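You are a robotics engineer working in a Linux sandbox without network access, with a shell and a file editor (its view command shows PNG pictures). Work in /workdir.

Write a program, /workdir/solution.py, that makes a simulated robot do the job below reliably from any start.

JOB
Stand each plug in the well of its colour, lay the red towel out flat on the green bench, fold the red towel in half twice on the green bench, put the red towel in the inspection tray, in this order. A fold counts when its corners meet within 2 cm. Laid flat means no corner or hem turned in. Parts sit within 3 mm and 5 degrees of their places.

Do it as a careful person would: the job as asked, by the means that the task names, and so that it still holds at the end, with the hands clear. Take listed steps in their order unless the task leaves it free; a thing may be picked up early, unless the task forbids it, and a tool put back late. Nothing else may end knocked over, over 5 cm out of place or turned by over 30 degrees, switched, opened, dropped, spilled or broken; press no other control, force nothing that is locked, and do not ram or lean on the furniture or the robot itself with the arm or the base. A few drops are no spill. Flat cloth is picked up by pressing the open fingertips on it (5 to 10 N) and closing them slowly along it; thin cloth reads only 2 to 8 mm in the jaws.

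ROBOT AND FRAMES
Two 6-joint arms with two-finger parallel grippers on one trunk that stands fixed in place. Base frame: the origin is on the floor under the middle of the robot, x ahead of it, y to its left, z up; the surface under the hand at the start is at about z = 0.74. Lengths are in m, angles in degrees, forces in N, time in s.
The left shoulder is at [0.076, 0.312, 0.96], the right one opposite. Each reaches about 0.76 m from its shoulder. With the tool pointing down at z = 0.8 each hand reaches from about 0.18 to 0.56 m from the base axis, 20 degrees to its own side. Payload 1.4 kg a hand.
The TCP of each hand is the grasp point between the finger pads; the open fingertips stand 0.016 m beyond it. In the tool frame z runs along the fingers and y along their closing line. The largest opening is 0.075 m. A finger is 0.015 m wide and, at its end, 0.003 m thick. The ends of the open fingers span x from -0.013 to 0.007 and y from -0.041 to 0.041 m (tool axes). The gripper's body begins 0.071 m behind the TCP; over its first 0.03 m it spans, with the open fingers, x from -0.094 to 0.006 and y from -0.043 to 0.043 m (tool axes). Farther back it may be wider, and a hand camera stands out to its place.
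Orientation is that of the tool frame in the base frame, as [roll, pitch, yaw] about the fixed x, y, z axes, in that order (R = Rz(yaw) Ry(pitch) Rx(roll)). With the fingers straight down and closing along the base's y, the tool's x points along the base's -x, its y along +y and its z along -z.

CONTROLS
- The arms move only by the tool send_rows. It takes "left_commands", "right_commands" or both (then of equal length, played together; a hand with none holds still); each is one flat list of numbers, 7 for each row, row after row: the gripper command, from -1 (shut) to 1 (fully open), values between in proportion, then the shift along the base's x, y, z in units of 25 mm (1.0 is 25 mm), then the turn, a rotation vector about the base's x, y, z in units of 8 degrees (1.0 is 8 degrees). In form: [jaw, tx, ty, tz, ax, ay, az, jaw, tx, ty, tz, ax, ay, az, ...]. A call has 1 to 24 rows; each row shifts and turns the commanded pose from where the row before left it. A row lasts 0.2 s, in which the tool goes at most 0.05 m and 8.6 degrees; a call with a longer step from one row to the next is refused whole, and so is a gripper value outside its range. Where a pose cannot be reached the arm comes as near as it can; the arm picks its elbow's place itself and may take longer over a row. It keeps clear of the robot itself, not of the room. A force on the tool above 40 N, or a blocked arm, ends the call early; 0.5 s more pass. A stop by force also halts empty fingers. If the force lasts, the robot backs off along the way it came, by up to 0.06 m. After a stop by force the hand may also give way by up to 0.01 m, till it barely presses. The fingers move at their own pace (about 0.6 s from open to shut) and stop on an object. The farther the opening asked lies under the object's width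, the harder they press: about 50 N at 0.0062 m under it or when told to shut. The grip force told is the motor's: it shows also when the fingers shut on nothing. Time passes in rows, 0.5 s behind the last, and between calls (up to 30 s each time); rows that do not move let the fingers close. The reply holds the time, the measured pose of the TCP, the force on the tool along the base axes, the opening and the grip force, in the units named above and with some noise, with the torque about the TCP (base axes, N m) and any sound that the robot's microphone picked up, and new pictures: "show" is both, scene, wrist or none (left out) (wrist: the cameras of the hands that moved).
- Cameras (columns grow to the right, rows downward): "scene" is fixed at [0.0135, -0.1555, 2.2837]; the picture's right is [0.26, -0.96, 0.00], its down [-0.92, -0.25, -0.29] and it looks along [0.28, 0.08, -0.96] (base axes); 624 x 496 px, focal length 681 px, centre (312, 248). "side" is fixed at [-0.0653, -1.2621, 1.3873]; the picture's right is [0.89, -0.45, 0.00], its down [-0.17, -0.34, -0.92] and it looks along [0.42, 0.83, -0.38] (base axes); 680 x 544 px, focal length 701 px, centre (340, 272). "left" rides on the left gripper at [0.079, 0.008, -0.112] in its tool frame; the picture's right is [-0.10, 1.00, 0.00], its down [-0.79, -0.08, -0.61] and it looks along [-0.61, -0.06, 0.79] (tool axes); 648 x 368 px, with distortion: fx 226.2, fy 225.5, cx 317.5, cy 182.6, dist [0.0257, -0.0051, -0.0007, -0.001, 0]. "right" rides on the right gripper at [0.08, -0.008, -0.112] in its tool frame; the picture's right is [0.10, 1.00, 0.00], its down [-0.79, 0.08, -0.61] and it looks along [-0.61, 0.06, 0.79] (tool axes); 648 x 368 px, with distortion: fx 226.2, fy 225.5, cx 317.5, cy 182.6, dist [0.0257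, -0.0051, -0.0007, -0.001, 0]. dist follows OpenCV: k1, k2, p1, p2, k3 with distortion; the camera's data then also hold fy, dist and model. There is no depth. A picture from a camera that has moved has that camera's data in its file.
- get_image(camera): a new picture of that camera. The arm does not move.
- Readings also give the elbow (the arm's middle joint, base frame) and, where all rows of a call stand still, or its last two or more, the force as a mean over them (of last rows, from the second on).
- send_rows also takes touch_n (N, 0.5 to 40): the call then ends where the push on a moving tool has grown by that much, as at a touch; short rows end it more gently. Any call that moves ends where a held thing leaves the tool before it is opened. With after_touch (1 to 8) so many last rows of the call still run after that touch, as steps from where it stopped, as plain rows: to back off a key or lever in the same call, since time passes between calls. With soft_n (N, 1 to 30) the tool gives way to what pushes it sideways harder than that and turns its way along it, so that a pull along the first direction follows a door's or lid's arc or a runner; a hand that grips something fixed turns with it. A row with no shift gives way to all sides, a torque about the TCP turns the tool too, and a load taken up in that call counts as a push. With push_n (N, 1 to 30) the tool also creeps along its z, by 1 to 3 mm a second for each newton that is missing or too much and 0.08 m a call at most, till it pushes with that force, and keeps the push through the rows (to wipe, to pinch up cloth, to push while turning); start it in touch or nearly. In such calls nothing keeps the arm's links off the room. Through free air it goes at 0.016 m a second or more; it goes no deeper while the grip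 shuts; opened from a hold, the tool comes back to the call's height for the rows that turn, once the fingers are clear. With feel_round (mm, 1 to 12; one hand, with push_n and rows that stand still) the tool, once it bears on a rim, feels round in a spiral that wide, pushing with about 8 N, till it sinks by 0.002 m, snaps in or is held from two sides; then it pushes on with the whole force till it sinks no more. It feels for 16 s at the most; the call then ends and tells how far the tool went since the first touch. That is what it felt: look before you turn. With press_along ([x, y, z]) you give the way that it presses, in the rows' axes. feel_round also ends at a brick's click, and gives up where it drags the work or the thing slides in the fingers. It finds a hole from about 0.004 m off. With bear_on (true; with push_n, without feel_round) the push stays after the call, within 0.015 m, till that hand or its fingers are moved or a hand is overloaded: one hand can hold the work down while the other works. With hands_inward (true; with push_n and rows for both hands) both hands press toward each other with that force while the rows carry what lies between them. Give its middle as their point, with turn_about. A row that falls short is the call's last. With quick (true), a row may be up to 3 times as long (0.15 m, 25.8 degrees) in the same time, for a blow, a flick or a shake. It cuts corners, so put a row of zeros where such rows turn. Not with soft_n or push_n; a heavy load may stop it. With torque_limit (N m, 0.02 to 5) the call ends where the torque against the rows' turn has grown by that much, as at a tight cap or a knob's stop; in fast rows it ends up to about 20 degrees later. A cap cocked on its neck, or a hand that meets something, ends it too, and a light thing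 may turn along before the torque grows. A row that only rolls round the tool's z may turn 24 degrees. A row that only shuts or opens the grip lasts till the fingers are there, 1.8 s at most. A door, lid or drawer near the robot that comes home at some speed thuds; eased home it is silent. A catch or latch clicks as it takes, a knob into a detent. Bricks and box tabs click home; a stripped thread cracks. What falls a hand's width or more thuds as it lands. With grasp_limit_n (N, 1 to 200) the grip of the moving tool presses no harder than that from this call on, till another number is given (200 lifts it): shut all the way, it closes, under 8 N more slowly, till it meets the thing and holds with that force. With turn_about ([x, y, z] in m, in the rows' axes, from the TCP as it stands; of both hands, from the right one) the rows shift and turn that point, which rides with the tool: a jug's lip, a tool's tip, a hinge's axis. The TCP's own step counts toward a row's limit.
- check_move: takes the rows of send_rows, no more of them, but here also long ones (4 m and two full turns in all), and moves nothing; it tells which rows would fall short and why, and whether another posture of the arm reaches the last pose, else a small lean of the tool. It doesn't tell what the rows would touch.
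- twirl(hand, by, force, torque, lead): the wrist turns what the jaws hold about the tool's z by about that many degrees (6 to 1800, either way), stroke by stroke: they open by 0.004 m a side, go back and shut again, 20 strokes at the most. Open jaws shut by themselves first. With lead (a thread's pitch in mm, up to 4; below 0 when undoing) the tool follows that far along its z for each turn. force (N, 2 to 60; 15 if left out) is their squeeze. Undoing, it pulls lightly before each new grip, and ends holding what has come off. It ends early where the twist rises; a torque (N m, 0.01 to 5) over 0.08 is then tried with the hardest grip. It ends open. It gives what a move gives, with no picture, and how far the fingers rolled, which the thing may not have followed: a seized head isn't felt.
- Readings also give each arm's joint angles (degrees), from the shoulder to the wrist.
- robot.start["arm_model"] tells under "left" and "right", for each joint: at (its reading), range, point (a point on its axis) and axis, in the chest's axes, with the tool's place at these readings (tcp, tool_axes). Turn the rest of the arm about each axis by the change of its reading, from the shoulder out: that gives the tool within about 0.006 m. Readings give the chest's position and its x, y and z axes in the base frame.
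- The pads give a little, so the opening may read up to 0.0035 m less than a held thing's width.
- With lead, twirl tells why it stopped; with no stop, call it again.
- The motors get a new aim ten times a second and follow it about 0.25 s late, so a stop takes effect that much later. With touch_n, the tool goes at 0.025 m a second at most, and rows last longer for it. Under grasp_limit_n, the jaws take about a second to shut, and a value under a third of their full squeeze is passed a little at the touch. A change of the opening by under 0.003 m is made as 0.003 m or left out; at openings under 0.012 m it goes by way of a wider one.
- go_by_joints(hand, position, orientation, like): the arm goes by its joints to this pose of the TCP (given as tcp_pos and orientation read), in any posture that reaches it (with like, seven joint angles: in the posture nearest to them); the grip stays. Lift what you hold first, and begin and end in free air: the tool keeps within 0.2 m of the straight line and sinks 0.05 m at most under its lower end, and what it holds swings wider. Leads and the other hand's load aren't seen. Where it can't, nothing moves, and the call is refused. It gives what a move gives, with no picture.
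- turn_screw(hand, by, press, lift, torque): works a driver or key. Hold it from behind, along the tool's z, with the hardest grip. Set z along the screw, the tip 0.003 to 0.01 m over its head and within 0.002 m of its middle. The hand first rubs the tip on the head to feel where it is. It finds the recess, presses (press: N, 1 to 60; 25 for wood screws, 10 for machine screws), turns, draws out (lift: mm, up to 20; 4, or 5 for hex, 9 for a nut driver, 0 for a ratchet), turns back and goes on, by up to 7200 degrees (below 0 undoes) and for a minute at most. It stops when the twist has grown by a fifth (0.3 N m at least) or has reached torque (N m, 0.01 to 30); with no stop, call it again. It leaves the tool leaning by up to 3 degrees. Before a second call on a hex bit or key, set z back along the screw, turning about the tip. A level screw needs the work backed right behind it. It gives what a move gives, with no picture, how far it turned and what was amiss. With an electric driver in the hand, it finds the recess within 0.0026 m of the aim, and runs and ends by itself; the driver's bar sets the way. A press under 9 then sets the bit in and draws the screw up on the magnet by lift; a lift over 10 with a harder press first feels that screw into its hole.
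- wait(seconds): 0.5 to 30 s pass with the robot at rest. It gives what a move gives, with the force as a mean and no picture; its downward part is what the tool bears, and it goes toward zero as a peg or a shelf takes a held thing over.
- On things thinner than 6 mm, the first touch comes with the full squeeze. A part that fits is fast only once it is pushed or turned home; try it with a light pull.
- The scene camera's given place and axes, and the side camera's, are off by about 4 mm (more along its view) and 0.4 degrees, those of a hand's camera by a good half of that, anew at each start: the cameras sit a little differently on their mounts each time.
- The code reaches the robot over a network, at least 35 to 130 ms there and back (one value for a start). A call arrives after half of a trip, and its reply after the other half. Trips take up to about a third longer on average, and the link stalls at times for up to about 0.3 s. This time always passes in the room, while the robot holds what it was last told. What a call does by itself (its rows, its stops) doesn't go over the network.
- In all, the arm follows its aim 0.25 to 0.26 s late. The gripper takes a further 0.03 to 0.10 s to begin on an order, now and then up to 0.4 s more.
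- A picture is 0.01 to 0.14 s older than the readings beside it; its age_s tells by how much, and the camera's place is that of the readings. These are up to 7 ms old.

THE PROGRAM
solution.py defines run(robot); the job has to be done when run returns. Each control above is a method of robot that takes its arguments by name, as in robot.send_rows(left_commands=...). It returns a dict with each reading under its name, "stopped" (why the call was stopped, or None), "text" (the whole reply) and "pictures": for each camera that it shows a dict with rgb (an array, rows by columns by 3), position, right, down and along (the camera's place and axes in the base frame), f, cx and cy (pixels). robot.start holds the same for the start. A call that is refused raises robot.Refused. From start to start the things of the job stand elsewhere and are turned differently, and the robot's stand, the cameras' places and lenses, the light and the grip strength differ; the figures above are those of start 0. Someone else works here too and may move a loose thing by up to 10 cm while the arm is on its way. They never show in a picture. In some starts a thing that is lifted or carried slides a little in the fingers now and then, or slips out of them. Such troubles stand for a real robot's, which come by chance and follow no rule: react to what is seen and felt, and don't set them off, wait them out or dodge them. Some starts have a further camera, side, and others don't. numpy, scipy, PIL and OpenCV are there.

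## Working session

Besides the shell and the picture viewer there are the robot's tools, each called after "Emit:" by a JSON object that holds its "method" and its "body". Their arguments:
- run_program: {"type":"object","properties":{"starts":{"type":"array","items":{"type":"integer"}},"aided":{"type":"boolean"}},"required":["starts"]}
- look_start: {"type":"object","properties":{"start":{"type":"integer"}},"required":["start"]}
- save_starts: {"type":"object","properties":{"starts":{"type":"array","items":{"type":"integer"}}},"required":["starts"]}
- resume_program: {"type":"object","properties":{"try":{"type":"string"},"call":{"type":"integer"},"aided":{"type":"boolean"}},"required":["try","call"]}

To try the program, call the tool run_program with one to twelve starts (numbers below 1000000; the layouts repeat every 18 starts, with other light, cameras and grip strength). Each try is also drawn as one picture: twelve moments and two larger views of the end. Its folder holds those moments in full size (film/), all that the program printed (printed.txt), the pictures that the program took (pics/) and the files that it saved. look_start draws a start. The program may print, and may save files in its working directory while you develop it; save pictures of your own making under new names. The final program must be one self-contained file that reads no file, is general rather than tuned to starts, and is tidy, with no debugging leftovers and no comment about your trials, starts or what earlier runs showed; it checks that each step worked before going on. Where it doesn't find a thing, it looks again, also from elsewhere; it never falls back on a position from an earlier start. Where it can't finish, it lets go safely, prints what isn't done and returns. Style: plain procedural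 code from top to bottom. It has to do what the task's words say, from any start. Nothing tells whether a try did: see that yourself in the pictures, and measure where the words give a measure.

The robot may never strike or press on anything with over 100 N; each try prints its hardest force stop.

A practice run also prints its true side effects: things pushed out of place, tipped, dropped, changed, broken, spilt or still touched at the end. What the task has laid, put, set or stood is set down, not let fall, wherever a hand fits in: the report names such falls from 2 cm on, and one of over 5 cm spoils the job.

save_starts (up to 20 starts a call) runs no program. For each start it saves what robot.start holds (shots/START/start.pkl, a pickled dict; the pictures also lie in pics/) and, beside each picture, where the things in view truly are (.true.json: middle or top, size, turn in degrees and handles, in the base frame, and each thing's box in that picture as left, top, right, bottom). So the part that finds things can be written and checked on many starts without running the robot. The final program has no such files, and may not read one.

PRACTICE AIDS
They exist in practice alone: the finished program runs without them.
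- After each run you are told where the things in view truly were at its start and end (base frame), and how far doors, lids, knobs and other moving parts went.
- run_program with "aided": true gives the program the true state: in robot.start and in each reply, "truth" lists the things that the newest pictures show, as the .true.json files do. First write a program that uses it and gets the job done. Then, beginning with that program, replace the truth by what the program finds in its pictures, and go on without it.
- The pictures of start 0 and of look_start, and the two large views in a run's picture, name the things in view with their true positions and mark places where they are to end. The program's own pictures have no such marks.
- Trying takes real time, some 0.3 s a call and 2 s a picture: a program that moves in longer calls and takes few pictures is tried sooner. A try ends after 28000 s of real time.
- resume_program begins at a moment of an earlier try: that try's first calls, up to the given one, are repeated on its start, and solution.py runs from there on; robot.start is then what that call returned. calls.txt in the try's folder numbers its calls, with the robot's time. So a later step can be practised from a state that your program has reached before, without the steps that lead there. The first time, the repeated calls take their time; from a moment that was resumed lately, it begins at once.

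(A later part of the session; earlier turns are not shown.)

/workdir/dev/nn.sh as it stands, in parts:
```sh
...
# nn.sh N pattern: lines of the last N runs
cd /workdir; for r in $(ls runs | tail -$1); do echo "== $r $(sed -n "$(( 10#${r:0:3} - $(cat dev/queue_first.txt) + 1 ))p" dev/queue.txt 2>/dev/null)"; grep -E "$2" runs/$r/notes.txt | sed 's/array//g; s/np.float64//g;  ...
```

View /workdir/dev/a.png

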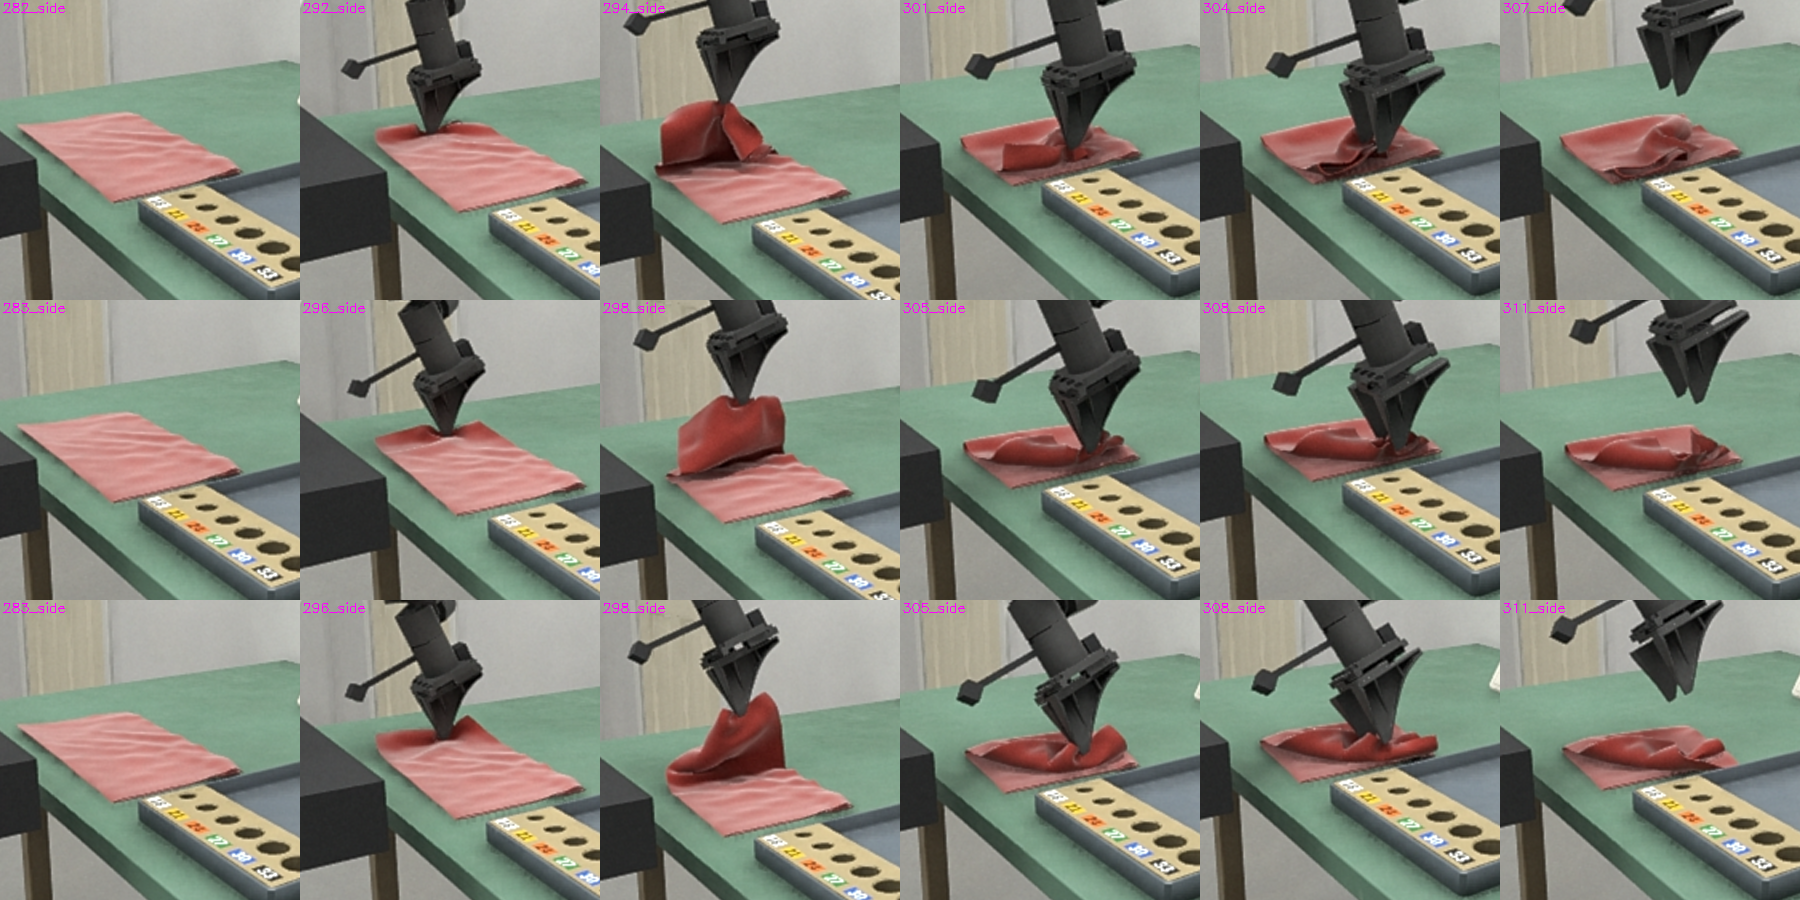

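```bash
cd /workdir; ls -la --time-style=+%H:%M dev/*_body.py dev/76_* dev/src_sweep | cut -c30-; cat dev/resume.txt | cut -c1-150 | tail -62
```

```text
1 12:20 dev/76_G_version.py
6 12:06 dev/76_pleat_version.py
1 04:30 dev/all_body.py
5 07:18 dev/t10_body.py
6 08:54 dev/t11_body.py
8 13:35 dev/t12_body.py
9 13:48 dev/t13_body.py
3 13:49 dev/t14_body.py
5 13:58 dev/t15_body.py
4 14:10 dev/t16_body.py
5 09:50 dev/t17_body.py
7 02:33 dev/t3_body.py
4 11:40 dev/t48_body.py
9 12:00 dev/t49_body.py
9 02:39 dev/t4_body.py
2 05:24 dev/t5_body.py
5 03:42 dev/t6_body.py
9 05:09 dev/t7_body.py
4 06:37 dev/t8_body.py
5 07:08 dev/t9_body.py



6 09:55 .
6 14:22 ..
5 09:55 00_head.py
4 09:55 10_geometry.py
3 09:55 20_arm.py
1 09:55 30_views.py
0 09:55 40_motion.py
8 09:55 50_calibrate.py
3 09:55 55_handles.py
6 09:55 60_plugs.py
5 09:55 62_plug_moves.py
1 09:55 70_cloth_moves.py
1 09:55 72_outline.py
9 09:55 74_spread.py
8 09:55 75_slide.py
3 09:55 76_fold.py
008_start14 plugs 
008_start14 plugs 
021_start14 s1 f1 one,1,0
021_start14 s1 f1 f2
022_start6 s2 f1 f2
022_start6 s2 opening=0.026 f1 shift=0.006 deep=0.018 wide=0.056 creep=0.8 dip=0.06 f2
021_start14 s1 deep=0.005 wide=0.030 shift=0.008 f1 deep=0.010 wide=0.040 shift=0.006 dip=0.07 f2
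025_start6 f1 layers
022_start5 s1 hem1 hem2
022_start6 s2 f1 f2 tray
022_start5 s1 hover,0.002,0.05
022_start5 s1 hover,0.005,0.06
022_start5 s1 pinned,2,15
022_start5 s1 pinned,2,15
022_start5 s1 spreadjaw,3,1,0.145,0.0
022_start5 s1 comb,4,0.11,0.05
035_start5 comb0 roll=30 f1 comb f2
036_start5 f1 twist open2=0.06 g2
036_start5 f1 1 force
038_start5 f2 2 force
039_start5 f2 kind=pleat
039_start5 f2 kind=pleat
039_start5 f2 kind=edge op=40 inl=28 inr=32 sh=8 wipe=0
039_start5 f2 kind=edge op=40 inl=28 inr=32 sh=8 wipe=0 out=25 extra=6
039_start5 f2 kind=pleat sh=9 inl=16 inr=24
039_start5 f2 kind=pleat sh=9 inl=16 inr=24 op=60 push=10 lay=low
039_start5 f2 kind=pleat sh=9 inl=16 inr=24 op=42 push=8 lay=low go=220 wipe=15
039_start5 f2 kind=pleat sh=9 inl=16 inr=24 op=60 push=10 lay=brush
039_start5 f2 short=30
039_start5 f2 short=30 slide=18 rev=1 inl=10 inr=16
039_start5 f2 slide=34 rev=1
039_start5 f2 ang=0
039_start5 f2 kind=pleat sh=9 inl=16 inr=24 op=60 push=8 lay=low ws=36,18,10,5 wrist=1
039_start5 f2 2 force
039_start5 f2 2 force
039_start5 f2 49,5.7,4.5,8 72,5.7,4.5,8 49,9,4.5,8 72,9,4.5,8 49,2.5,4.5,8 72,2.5,4.5,8 49,0,4.5,8 72,0,4.5,8
039_start5 f2 2 force
039_start5 f2 2 force
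039_start5 f2 2 force
039_start5 f2 
039_start5 f2 
039_start5 f2 2 force DEV.last=3
039_start5 f2 2 force DEV.last=3
039_start5 f2 
039_start5 f2 2 force DEV.last=3
058_start5 f4 4 force
065_start41 s147 2
065_start41 s147 130
065_start41 s147 130
065_start41 s147 130
068_start41 s181 0 force DEV.last=3 DEV.wrist=True
068_start41 s181 0 force DEV.last=3 DEV.wrist=True
068_start41 s181 0 force
068_start41 s181 0 force
068_start41 s181 0 force
073_start41 f1 
073_start41 f2 Z.turn=False
073_start41 f2 Z.yaw=45;Z.tilt=10;Z.lean=45
073_start41 f2 Z.cx=-0.2;Z.cy=0.19;Z.tray=True
073_start41 f2 Z.cx=-0.21;Z.cy=0.07;Z.hand='right';Z.tilt=45;Z.tray=True
073_start41 f1 Z.cx=-0.21;Z.cy=0.07;Z.hand='right';Z.tilt=45;Z.tray=True
078_start41 h Z.hand='right';Z.tilt=0
```

```bash
cd /workdir; cat dev/src_sweep/76* | head -120; cat dev/t15_body.py | cut -c1-260
```

```text
# ---------------------------------------------------------------- folding the towel and putting it away

LAY_TILT = np.radians(38)
SLACK = 0.008
SHIFTS = [0.002, 0.004]
SWEEP = Record(opening=0.044, span=0.034)
PLEAT = Record(opening=0.030, inset=0.014)


def all_holds(job, around, hand, spot):
    return [hold for lean in (0, 12, 22, 30, 38, 46, 54) for hold in pinch_holds(job, around, hand, [spot], [lean])]


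def pleat_spot(point, closing):
    """Both fingers pinch up a pleat through this point."""
    return Record(point=point, closing=heading(closing), opening=PLEAT.opening, creep=np.zeros(3), dip=0.0, shut=0.0015, cost=0.0)


def edge_spot(point, inward):
    """One finger pins the cloth inside this point of its edge, the other sweeps all its layers up from the bench."""
    return Record(point=point + (SWEEP.span - SWEEP.opening / 2) * inward, closing=heading(inward), opening=SWEEP.opening,
                  creep=0.5 * inward, dip=0.04, shut=0.0, cost=0.0)


def hold_pose(hold):
    axes = rotation(np.cross(direction(hold.closing), EZ) * hold.dip) @ hold.axes
    return ground_place(hold.point, axes), axes


def held_point(hold):
    """Where the fingertips are once the jaws have closed."""
    place, axes = hold_pose(hold)
    return place + TIP * axes[:, 2] + hold.creep * hold.opening


def carry_keys(holds, turn, way, stops, tilt):
    """Keys that lift holds to the first stop's height, turn them, and lead their middle through the stops.
    The fingers tilt to point back along the way. Two hands leave some slack between them."""
    middle, keys = np.mean([held_point(hold) for hold in holds], 0), {}
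    for hold in holds:
        aside = at_height(held_point(hold) - middle - SLACK / 2 * unit(held_point(hold) - middle), 0.0)
        keys[hold.hand] = [(at_height(middle + aside, height), hold.axes) for height in (0.04, stops[0][2])]
        axes = rotation(EZ * turn) @ hold.axes
        axes = rotation(np.cross(EZ, way) * (tilt and tilt + np.arcsin(axes[:, 2] @ way))) @ axes
        keys[hold.hand] += [(stop + rotation(EZ * turn) @ aside, axes) for stop in stops]
    return keys


def best_carry(job, choices, turn, way, stops, tilt=0.0):
    """The best plan to lead the towel through stops, from choices of holds for one hand or for both; or None."""
    plans = []
    for holds in choices:
        keys = carry_keys(holds, turn, way, stops, tilt)
        strain = sum(ramp(reach(job, hand, point - TIP * axes[:, 2], axes), 6, -30) for hand in keys for point, axes in keys[hand][1::2])
        starts = {hold.hand: (held_point(hold) - TIP * hold.axes[:, 2], hold.axes) for hold in holds}
        balls = [arm_balls(job, hand, motor_joints(job, hand, *start), 0.03) for hand, start in starts.items()]
        gap = arm_gap(*balls) if len(balls) == 2 else 1.0
        if gap > 0.008:
            plans.append(Record(cost=sum(hold.cost for hold in holds) + 6 * strain + 4 * ramp(gap, 0.03, 0.008),
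                                holds=holds, way=way, keys=keys, starts=starts))
    for plan in sorted(plans, key=lambda plan: plan.cost)[:40]:
        plan.paths = tip_paths(job, plan.keys, plan.starts)
        if plan.paths:
            return plan
    return None


def take_holds(job, towel, plan):
    """Pinch the towel at the holds of a plan. False if it has moved."""
    poses = approach(job, towel, {hold.hand: hold_pose(hold) for hold in plan.holds}, {hold.hand: hold.opening for hold in plan.holds})
    if not poses:
        return False
    press(job, poses, FIRM_PUSH)
    rub(job, {hold.hand: hold.creep for hold in plan.holds}, min(hold.shut for hold in plan.holds))
    side_shot(job, True); towel_truth(job, "pleat")  #DEV
    return True


def pursue(job, paths, **options):
    """Lead hands along paths. A pleat that settles in the jaws stops the call as if it were lost; go on from there."""
    for _ in range(5):
        if move(job, paths, **options) or "left the tool" not in job.reply["stopped"]:
            return
        done = np.argmin(np.sum([[length(place - pose(job, hand)[0]) for place, _ in paths[hand]] for hand in paths], 0))
        paths = {hand: path[done:] for hand, path in paths.items()}


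def carry(job, plan):
    """Lift the pleats that the hands hold, lead them along a plan's paths and let go."""
    hands, across = list(plan.paths), unit(held_point(plan.holds[0]) - held_point(plan.holds[-1]))
    offsets = {hand: (pose(job, hand)[0] - plan.starts[hand][0]) @ across * across for hand in hands}
    heights = np.array([place[2] + TIP * axes[2, 2] for place, axes in plan.paths[hands[0]]])
    top = np.flatnonzero(heights > heights.max() - 0.002)[-1] + 1
    for part, rest in ((slice(top), 5), (slice(top, None), 1)):
        pursue(job, {hand: [(place + offsets[hand], axes) for place, axes in plan.paths[hand][part]] for hand in hands}, speed=0.08, rest=rest)
        [state(job, hand, "  carried", tip(job, hand), np.degrees(np.arcsin(pose(job, hand)[1][:, 2] @ plan.way))) for hand in hands]  #DEV
        side_shot(job, True); towel_truth(job, "carried")  #DEV
    set_jaws(job, hands, 0.024, rows=3)
    ends = {hand: pose(job, hand) for hand in hands}
    move(job, {hand: [(place + 0.02 * plan.way + up * EZ, axes) for up in (0.012, 0.07)] for hand, (place, axes) in ends.items()}, speed=0.06)


def fold_sides(towel, folds):
    """The two sides whose middles the next fold joins, the left one first."""
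    sides = sides_of(towel)
    first = 1 if folds == 0 or sides[1].span + sides[3].span > sides[0].span + sides[2].span else 0
    return sorted(sides[first::2], key=lambda side: side.inward[1])


def plan_fold(job, towel, folds):
    """Both hands lift the towel by the line of the fold, so that it hangs in half, and lay it down toward the robot."""
    around, sides = surroundings(job), fold_sides(towel, folds)
    ahead = unit(np.cross(sides[0].tip - sides[1].tip, EZ))
    spots = [pleat_spot(side.tip + SHIFTS[folds] * ahead + PLEAT.inset * side.inward, ahead) for side in sides]
    if folds:
        spots[1] = edge_spot(sides[1].tip + SHIFTS[folds] * ahead, np.cross(EZ, ahead))
    choices = itertools.product(*(all_holds(job, around, hand, spot) for hand, spot in zip(HANDS, spots)))
    end = np.array([max(between_arms(job)[0] + 0.255, -0.29), towel_home(job)[1], 0.0])
Z=Record(opening=0.034, depth=0.023, squeeze=200, dip=0.05, creep=0.6, least=0.0015, most=0.02, tilt=10, lean=35, yaw=0, low=0.018, ahead=0.0, wide=0.04, top=0.10, turn=0, tray=False, go=0.015, rows=2, slide=None)
def plan_flip(job,towel):
    around=surroundings(job); near,right,far,left=sides_of(towel)
    corners=sorted(four_corners(towel),key=lambda c:-c.meeting@near.inward)
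    fars,nears=(sorted(cs,key=lambda c:-c.meeting[1]) for cs in (corners[:2],corners[2:]))
    options=[]
    for hand,a,b,s in zip(HANDS,fars,nears,(1,-1)):
        closing=direction(heading(a.inward)-s*np.radians(Z.turn))
        pin=a.meeting+(Z.depth+0.003)*a.inward
        holds=pleat_holds(job,around,hand,pin-Z.opening/2*closing,closing,Z)
        for h in holds:
            h.end=b.meeting+(Z.depth+0.003)*b.inward-Z.ahead*near.inward; h.side=s
        options.append(holds)
    plans=[]
    for holds in itertools.product(*options):
        keys={}
        for h in holds:
            start=hold_pose(h)[0]+TIP*h.axes[:,2]
            def axes(t):
                yaw=tool_yaw(h.axes)-h.side*np.radians(Z.yaw)*t
                goal=rotation(np.cross(EZ,-near.inward)*np.radians(Z.tilt))@rotation(-near.inward*h.side*np.radians(Z.lean))@tool_axes(yaw)
                return rotation(rotation_vector(goal@h.axes.T)*t)@h.axes
            keys[h.hand]=[(at_height(start+share*(h.end-start),z),axes(t)) for share,z,t in ((0.02,0.03,0),(0.2,0.8*Z.top,0.3),(0.5,Z.top,0.7),(0.8,0.7*Z.top,1),(0.95,Z.low+0.015,1),(1,Z.low,1))]
        balls=[arm_balls(job,h.hand,motor_joints(job,h.hand,*hold_pose(h)),h.opening) for h in holds]
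        gap=arm_gap(*balls)
        if gap>0.008: plans.append(Record(cost=sum(h.cost for h in holds),holds=holds,way=-near.inward,keys=keys,starts={h.hand:hold_pose(h) for h in holds}))
    for plan in sorted(plans,key=lambda p:p.cost)[:12]:
        plan.paths=tip_paths(job,plan.keys,plan.starts)
        if plan.paths:
            note('PLAN',plan.cost,[(h.point,round(np.degrees(wrapped(h.yaw))),round(np.degrees(np.arccos(min(1,-h.axes[2,2]))))) for h in plan.holds],[plan.paths[h][-1][1][:,2] for h in HANDS])
            return plan
    note('NOPLAN',len(plans),[len(o) for o in options])
def shot(job,tag):
    [hand_view(job,h) for h in HANDS]; side_shot(job,True); towel_truth(job,tag); [state(job,h,'  at',tip(job,h)) for h in HANDS]
def flip(job,towel):
    plan=plan_flip(job,towel)
    if not take_pleats(job,towel,plan,Z): return
    shot(job,'pinch')
    pursue(job,plan.paths,speed=0.10,rest=2); shot(job,'laid')
    set_jaws(job,HANDS,Z.wide,rows=Z.rows); shot(job,'opened')
    ends={h:pose(job,h) for h in HANDS}
    move(job,{h:[(p+Z.go*plan.way+up*EZ,a) for up in (0.01,0.07)] for h,(p,a) in ends.items()},speed=0.06); shot(job,'risen')
def run(robot):
    job,args=resume(robot)
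    DEV.force=True
    for a in args:
        if "=" in a: exec(a,globals())
    note('Z',vars(Z))
    towel=find_towel(job); has_shape(towel,1); flip(job,towel); let_go(job)
    towel=find_towel(job); has_shape(towel,2); checkpoint(job,'q')
    if Z.tray: note('RESULT',fold_and_put_away(job,4))
```

```bash
cd /workdir; grep -E "PLAN|TOWEL|pinched| at " runs/075_start41/notes.txt | sed 's/array//g; s/np.float64//g; s/  */ /g; s/0\.\([0-9][0-9][0-9]\)/.\1/g' | cut -c1-220; python3 dev/tw.py 075_start41 side,scene,left,right 6 300 4 22
```

```text
[233] TOWEL look [ .016 .098 .001 .014 .093 .001 -0.34 .085 .001 -.335 .083 .001] open 0.51 top 0.01 gaps [ 5. 356. 351. 354. 349. 5.]
[234] PLAN 9.7509 [(([.005, .265, 0. ]), -43, 38), (([.008, .102, 0. ]), 47, 38)] [([ 0.15 , -.702, -.696]), ([ .096, .711, -.696])]
[251] pinched left [.005 0.25 .016] F [1.6, 1.8, 9.9] w .0019 57.0 [.013 .242 .004]
[251] pinched right [.009 .116 .017] F [2.4, -1.8, 7.9] w .0019 57.3 [.016 .124 .005]
[252] TOWEL pleat [ 0.03 0.11 .007 .014 .118 .002 -.319 .086 .001 -.314 .085 .001] open 0.49 top .017 gaps [ 19. 350. 345. 335. 330. 5.]
[255] TOWEL pinch [ 0.03 0.11 .007 .014 .118 .002 -.319 .086 .001 -.314 .085 .001] open 0.49 top .017 gaps [ 19. 350. 345. 335. 330. 5.]
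[255] at left [.005 0.25 .017] F [1.6, 1.8, 9.9] w .0019 57.0 [.013 .242 .005]
[255] at right [.009 .116 .017] F [2.4, -1.8, 7.9] w .0019 57.3 [.016 .124 .005]
[260] TOWEL laid [-.223 .167 .008 -.331 0.1 .005 -.347 .085 .001 -.341 .085 0. ] open 0.25 top .029 gaps [127. 149. 144. 22. 19. 6.]
[260] at left [-.338 .246 .025] F [-0.6, -0.9, 6.4] w .0019 56.9 [-.335 .235 .013]
[260] at right [-.332 .096 0.02 ] F [-0.8, -1.2, 9.3] w .0015 57.5 [-0.33 .107 .008]
[264] TOWEL opened [-.228 .163 .008 -.332 0.1 .005 -.355 .087 .002 -0.35 .086 .001] open 0.24 top .029 gaps [122. 148. 144. 27. 23. 5.]
[264] at left [-.337 .246 .026] F [0.3, 0.4, 5.6] w .0208 0.1 [-.334 .235 .015]
[264] at right [-.329 .099 .022] F [-0.7, -1.0, 1.3] w .0208 0.2 [-.327 0.11 .011]
[268] TOWEL risen [-.245 0.15 .008 -.383 .099 -.019 -.367 .081 -.016 -.364 .081 -.013] open 0.25 top .032 gaps [150. 142. 139. 24. 27. 4.]
[268] at left [-.361 .254 .087] F [0.1, -0.6, -1.2] w .0397 0.1 [-.359 .244 .075]
[268] at right [-.354 .087 .081] F [0.7, 0.7, -1.8] w .0397 0.1 [-.353 .098 .069]
[273] TOWEL look [-.245 0.15 .008 -.383 .099 -.019 -.367 .081 -.016 -.364 .081 -.013] open 0.25 top .032 gaps [150. 142. 139. 24. 27. 4.]
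16
```

View /workdir/dev/a.png

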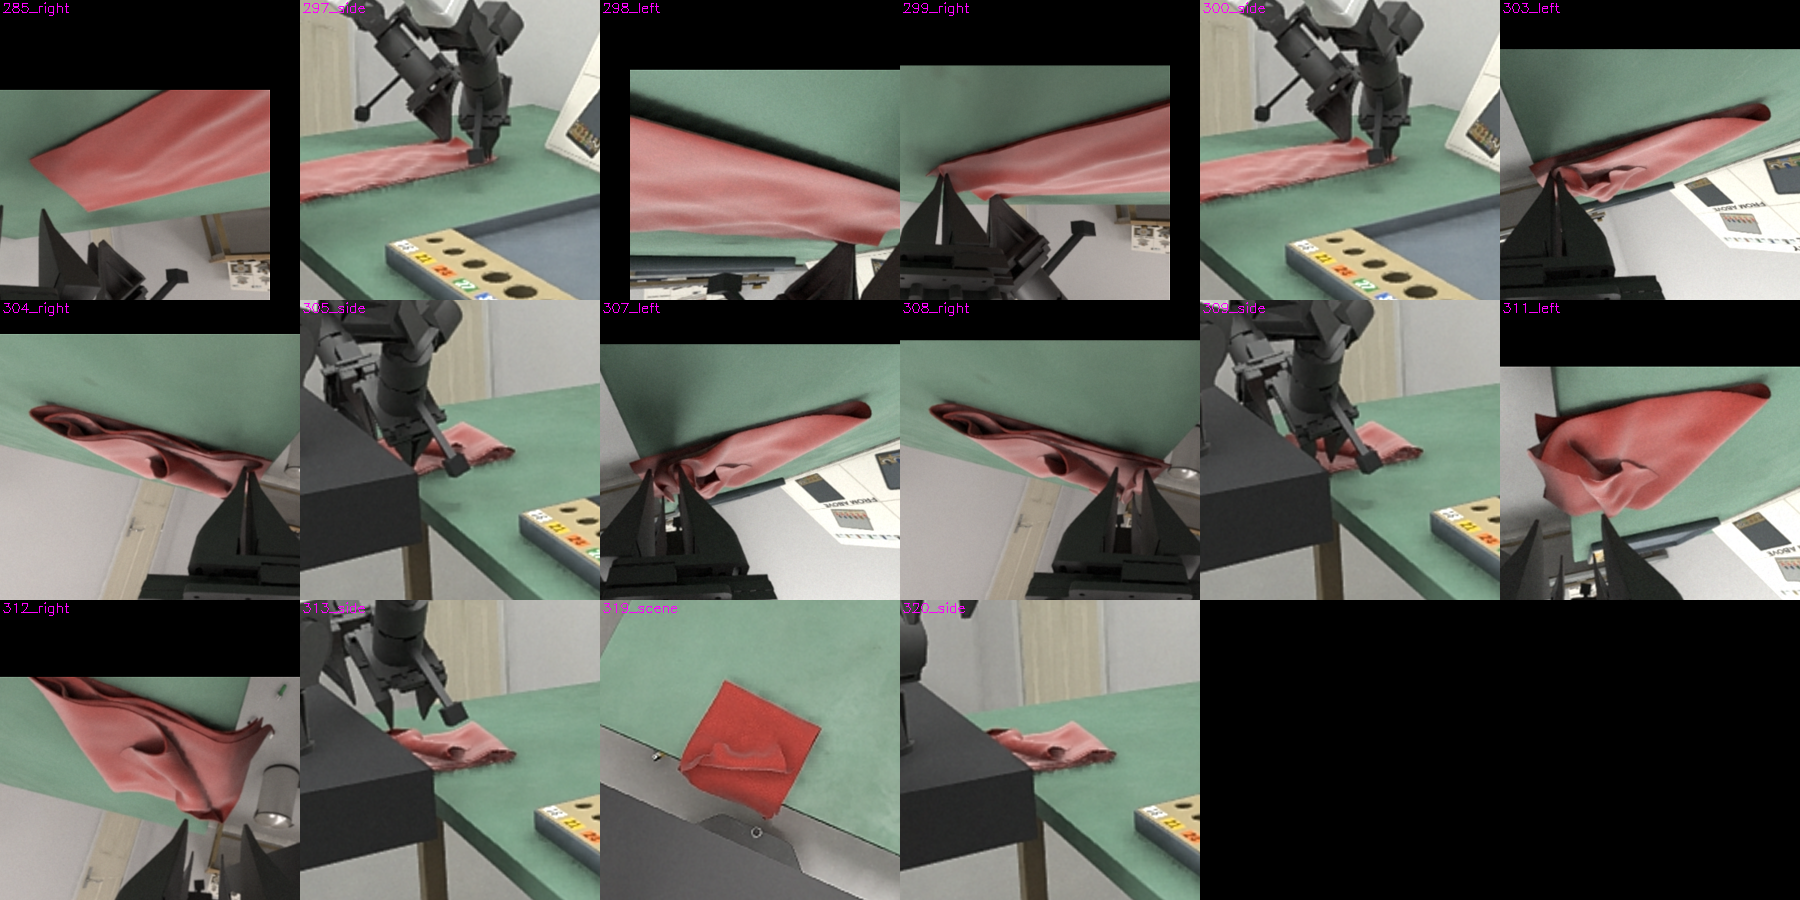

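```bash
cd /workdir; cat dev/t47.py dev/t60.py | cut -c1-220; cat src/20_arm.py; sed -n 1,60p src/10_geometry.py; grep -n "def pose_cost" -A22 src/*.py | cut -d- -f3- | cut -c1-170; grep -n "def reach" -A8 src/*.py | cut -d- -f3-; ls runs/072_start*/state_f1.pkl
```

```text
import sys; sys.path.insert(0,'/workdir/dev')
from lib import *
import time
def load(run,state):
    d,calls=pickle.load(open('/workdir/runs/%s/state_%s.pkl'%(run,state),'rb'))
    job=Record(**d); vs=[(f,pickle.load(open(f,'rb'))['calls']) for f in sorted(glob.glob('/workdir/runs/%s/v/*_scene.pkl'%run))]
    f=min(vs,key=lambda v:abs(v[1]-calls))[0]; return job,towel_in(load_view(f))
if __name__=='__main__':
  for run,st in (('064_start27','s407'),('064_start35','s362'),('064_start32','s328'),('064_start24',None)):
    if not st: continue
    job,towel=load(run,st); t=time.time(); p=plan_overhang(job,towel); print(run,p and p.cost,time.time()-t, has_shape(towel,0))
    for x in (-0.19,-0.1):
        pts={h:np.array([x,towel_home(job)[1]+s*0.116,0]) for h,s in zip(HANDS,(1,-1))}
        p=plan_slide(job,pts,(pts['left']+pts['right'])/2,[(towel_home(job)+0.131*EX,0.0)]); print('  pull',p and p.cost)
  job,towel=load('058_start5','f4')
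  for v in ({},dict(opening=0.054, inset=0.016, along=True, short=0.018, high=0.09)):
    vars(PLEATS[2]).update(v); p=plan_tray(job,towel); print(p and (p.cost,[(h.point,np.degrees(h.yaw),np.degrees(np.arccos(-h.axes[2,2]))) for h in p.holds]))
import sys; sys.path.insert(0,'/workdir/dev')
from t47 import *
import _all
src=open('/workdir/dev/t16_body.py').read()
exec(src[:src.index('def run')],vars(_all))
job,towel=load('073_start41','f2')
for cx,cy in ((-0.22,0.24),(-0.2,0.2),(-0.2,0.22),(-0.22,0.2)):
    _all.Z.cx,_all.Z.cy=cx,cy; p=_all.turn_back(job,towel); print(cx,cy,p and p.cost)
for run,st in (('073_start41','f1'),('072_start65','f1'),('072_start60','f1'),('072_start57','f1'),('072_start61','f1')):
    job,towel=load(run,st); print(run,towel.middle,arm_base(job,'left'),end=' '); p=_all.plan_flip(job,towel)


# ---------------------------------------------------------------- the arm and its errors

def chain(hand, q):
    """TCP, tool axes, and the places of shoulder, elbow and the two wrist joints, in the base frame."""
    axes = rotation(EZ * q[0])
    shoulder = ARM_BASE[hand] + SHOULDER_OUT * axes[:, 0]
    along = lambda angle: np.sin(angle) * axes[:, 0] + np.cos(angle) * EZ
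    elbow = shoulder + UPPER_ARM * along(q[1])
    wrist = elbow + FOREARM * along(q[1] + q[2] - FOREARM_BEND)
    cuff = wrist + WRIST * along(q[1] + q[2] + q[3])
    tool = axes @ rotation(EY * (q[1] + q[2] + q[3])) @ rotation(EX * q[4]) @ rotation(EZ * q[5])
    return cuff + tool @ TCP_FROM_WRIST, tool, np.array([shoulder, elbow, wrist, cuff])


def joints_for(hand, place, axes):
    """Joint angles for a pose in the base frame; the elbow's is far out of range if the pose is too far."""
    cuff = place - axes @ TCP_FROM_WRIST - ARM_BASE[hand]
    turn = heading(cuff)
    local = rotation(-EZ * turn) @ axes
    pitch = np.arctan2(local[0, 2], local[2, 2]) % (2 * np.pi)
    out = length(cuff[:2]) - SHOULDER_OUT - WRIST * np.sin(pitch)
    up = cuff[2] - WRIST * np.cos(pitch)
    cosine = (out ** 2 + up ** 2 - UPPER_ARM ** 2 - FOREARM ** 2) / (2 * UPPER_ARM * FOREARM)
    bend = np.arccos(np.clip(cosine, -1, 1)) - 3 * max(cosine - 1, 0)
    lift = np.arctan2(out, up) - np.arctan2(FOREARM * np.sin(bend), UPPER_ARM + FOREARM * np.cos(bend))
    return np.array([turn, lift, bend + FOREARM_BEND, pitch - lift - bend - FOREARM_BEND,
                     -np.arcsin(np.clip(local[1, 2], -1, 1)), np.arctan2(local[1, 0], local[1, 1])])


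def read_pose(reply, hand):
    roll, pitch, yaw = np.radians(reply[hand + "_orientation"])
    return np.array(reply[hand + "_tcp_pos"]), rotation(EZ * yaw) @ rotation(EY * pitch) @ rotation(EX * roll)


def read_joints(job, hand):
    return joints_for(hand, *read_pose(job.reply, hand))


def joint_errors(q, errors):
    """Offsets of the six joints, with the sag of the three that carry the arm."""
    hand_load = 0.2 * np.sin(q[1] + q[2] + q[3])
    elbow_load = 0.8 * np.sin(q[1] + q[2] - FOREARM_BEND) + hand_load
    loads = np.array([1.2 * np.sin(q[1]) + elbow_load, elbow_load, hand_load])
    return errors[:6] + np.r_[0, errors[6:9] * loads, 0, 0]


def true_pose(job, hand, q, errors=None):
    """Where the tool really is on the bench when the motors read q."""
    errors = job.arms[hand].errors if errors is None else errors
    place, axes, _ = chain(hand, q + joint_errors(q, errors))
    tilt = rotation([*errors[18:20], 0.0])
    return (ARM_BASE[hand] + errors[9:12] + tilt @ (place - ARM_BASE[hand]) - job.origin) @ job.frame, job.frame.T @ tilt @ axes


def motor_joints(job, hand, place, axes):
    """What the motors must read for the tool to be really at this pose."""
    errors = job.arms[hand].errors
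    tilt = rotation([*errors[18:20], 0.0])
    from_base = job.frame @ place + job.origin - errors[9:12] - ARM_BASE[hand]
    q = joints_for(hand, ARM_BASE[hand] + from_base @ tilt, tilt.T @ job.frame @ axes)
    return q - joint_errors(q - joint_errors(q, errors), errors)


def pose(job, hand):
    return true_pose(job, hand, read_joints(job, hand))


def slack(q):
    """Degrees left to the nearest end of a joint's range."""
    return np.degrees(np.minimum(q - JOINT_RANGE[:, 0], JOINT_RANGE[:, 1] - q).min())


def reach(job, hand, place, axes):
    return slack(motor_joints(job, hand, np.asarray(place, float), axes))


def arm_base(job, hand):
    return (ARM_BASE[hand] - job.origin) @ job.frame


def camera_pose(job, hand, q, errors):
    """Place and axes of a hand's camera."""
    place, axes = true_pose(job, hand, q, errors)
    arm = job.arms[hand]
    return place + axes @ (arm.mount_place + errors[12:15]), axes @ rotation(errors[15:18]) @ arm.mount_axes


def new_arm(start, hand):
    """The errors of an arm: 6 joint offsets, 3 sags, the shift of its base, shift and turn of its camera, 2 base tilts."""
    place, axes = read_pose(start, hand)
    view = raw_view(start["pictures"][hand])
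    usual_errors = np.r_[np.radians([0, 0.25, -0.1, 0, 0, 0, 0.33, 0.6, 0.5]), 0.002, 0, -0.0037, 0, 0, -0.002, 0, 0, 0, 0, -0.015]
    spread = np.r_[np.radians([0.7, 0.7, 0.7, 3.2, 2.0, 2.0, 0.3, 0.6, 0.5]), [0.006] * 3, [0.002] * 3, [0.005] * 3, 0.004, 0.006]
    # The readings are about right at the fingertips, so a joint's offset comes with a shift that offsets it.
    link = np.eye(len(spread))
    usual = np.radians([0, 25, 95, 55, 0, 0])
    for i in range(6):
        link[9:12, i] = (chain(hand, usual)[0] - chain(hand, usual + 1e-4 * np.eye(6)[i])[0]) / 1e-4
    return Record(errors=usual_errors, doubt=link @ np.diag(spread ** 2) @ link.T, opening=start[hand + "_grip_width"],
                  least_width=-1.0, mount_place=axes.T @ (view.place - place), mount_axes=axes.T @ view.axes)


# ---------------------------------------------------------------- geometry

def unit(v):
    v = np.asarray(v, float)
    return v / np.maximum(np.linalg.norm(v, axis=-1, keepdims=True), 1e-12)


def length(v):
    return np.linalg.norm(v, axis=-1)


def rotation(vector):
    return cv2.Rodrigues(np.asarray(vector, float))[0]


def rotation_vector(matrix):
    return cv2.Rodrigues(np.ascontiguousarray(matrix))[0].ravel()


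def at_height(xy, z):
    xy = np.asarray(xy, float)[..., :2]
    return np.concatenate([xy, np.full(xy.shape[:-1] + (1,), z)], -1)


def heading(v):
    return np.arctan2(v[1], v[0])


def direction(angle):
    return np.array([np.cos(angle), np.sin(angle), 0.0])


def tool_axes(yaw, lean=0.0, toward=None):
    """Fingers down with the camera behind them as seen along yaw, then leant so that
    the fingers point toward a heading (by default toward yaw)."""
    toward = yaw if toward is None else toward
    return rotation(np.cross(direction(toward), EZ) * lean) @ rotation(EZ * yaw) @ np.diag([-1.0, 1.0, -1.0])


def project(view, points):
    local = (np.asarray(points, float) - view.place) @ view.axes
    x, y = np.moveaxis(local[..., :2] / np.maximum(local[..., 2:], 1e-4), -1, 0)
    k1, k2, p1, p2, k3 = view.dist
    r2 = np.minimum(x * x + y * y, 4.0)
    gain = 1 + k1 * r2 + k2 * r2 ** 2 + k3 * r2 ** 3
    bent = [x * gain + 2 * p1 * x * y + p2 * (r2 + 2 * x * x), y * gain + p1 * (r2 + 2 * y * y) + 2 * p2 * x * y]
    return np.stack(bent, -1) * view.focal + view.centre


def rays(view, pixels):
    pixels = np.asarray(pixels, float)
    lens = np.array([[view.focal[0], 0, view.centre[0]], [0, view.focal[1], view.centre[1]], [0, 0, 1]])
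    flat = cv2.undistortPoints(pixels.reshape(-1, 1, 2), lens, view.dist).reshape(pixels.shape)
    return unit(at_height(flat, 1.0) @ view.axes.T)


def on_plane(view, pixels, z=0.0):
    ray = rays(view, pixels)
src/60_plugs.py:39:def pose_cost(job, around, hand, place, axes):
    """How awkward it is to come straight down to this pose; infinite if it cannot be done."""
    low, high = (motor_joints(job, hand, place + rise * EZ, axes) for rise in (0.0, CARRY_RISE))
    spare = min(slack(low), slack(high))
    if spare < 2:
        return np.inf
    gap = min(room(job, hand, low, PLUG_OPENING), room(job, hand, high, PLUG_OPENING))
    points = place + around.points @ axes.T
    if gap < 0.004 or np.min(points[:, 2] - map_value(around.hard, points)) < 0.001:
        return np.inf
    brushed = np.maximum(map_value(around.soft, points) - points[:, 2], 0)
    return (3 * ramp(spare, 15, 2) + 3 * ramp(gap, 0.03, 0.004) + 12 * np.sqrt(brushed.sum())
            + abs(low[4]) + 0.3 * abs(low[5]))


def grip_place(colour, foot, up, axes):
    """Where the TCP goes to hold a plug by its handle: a little way onto the pads, with the fingertips off the ground."""
    place = foot + GRIP_HEIGHT * up - 0.002 * unit(np.cross(axes[:, 1], up)) * np.sign(axes[:, 2] @ up - 1e-6)
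    lowest = min(place[2] + axes[2] @ [x, 0, TIP] for x in (-0.010, 0.006))
    return place + max(foot[2] - FOOT_RADIUS[colour] * length(up[:2]) + 0.003 - lowest, 0) * EZ


def ways_to_hold(job, around, colour, foot, up, choices, yaws=range(0, 360, 15)):
src/20_arm.py:75:def reach(job, hand, place, axes):
    return slack(motor_joints(job, hand, np.asarray(place, float), axes))


def arm_base(job, hand):
    return (ARM_BASE[hand] - job.origin) @ job.frame


def camera_pose(job, hand, q, errors):
runs/072_start57/state_f1.pkl
runs/072_start60/state_f1.pkl
runs/072_start61/state_f1.pkl
runs/072_start65/state_f1.pkl
```

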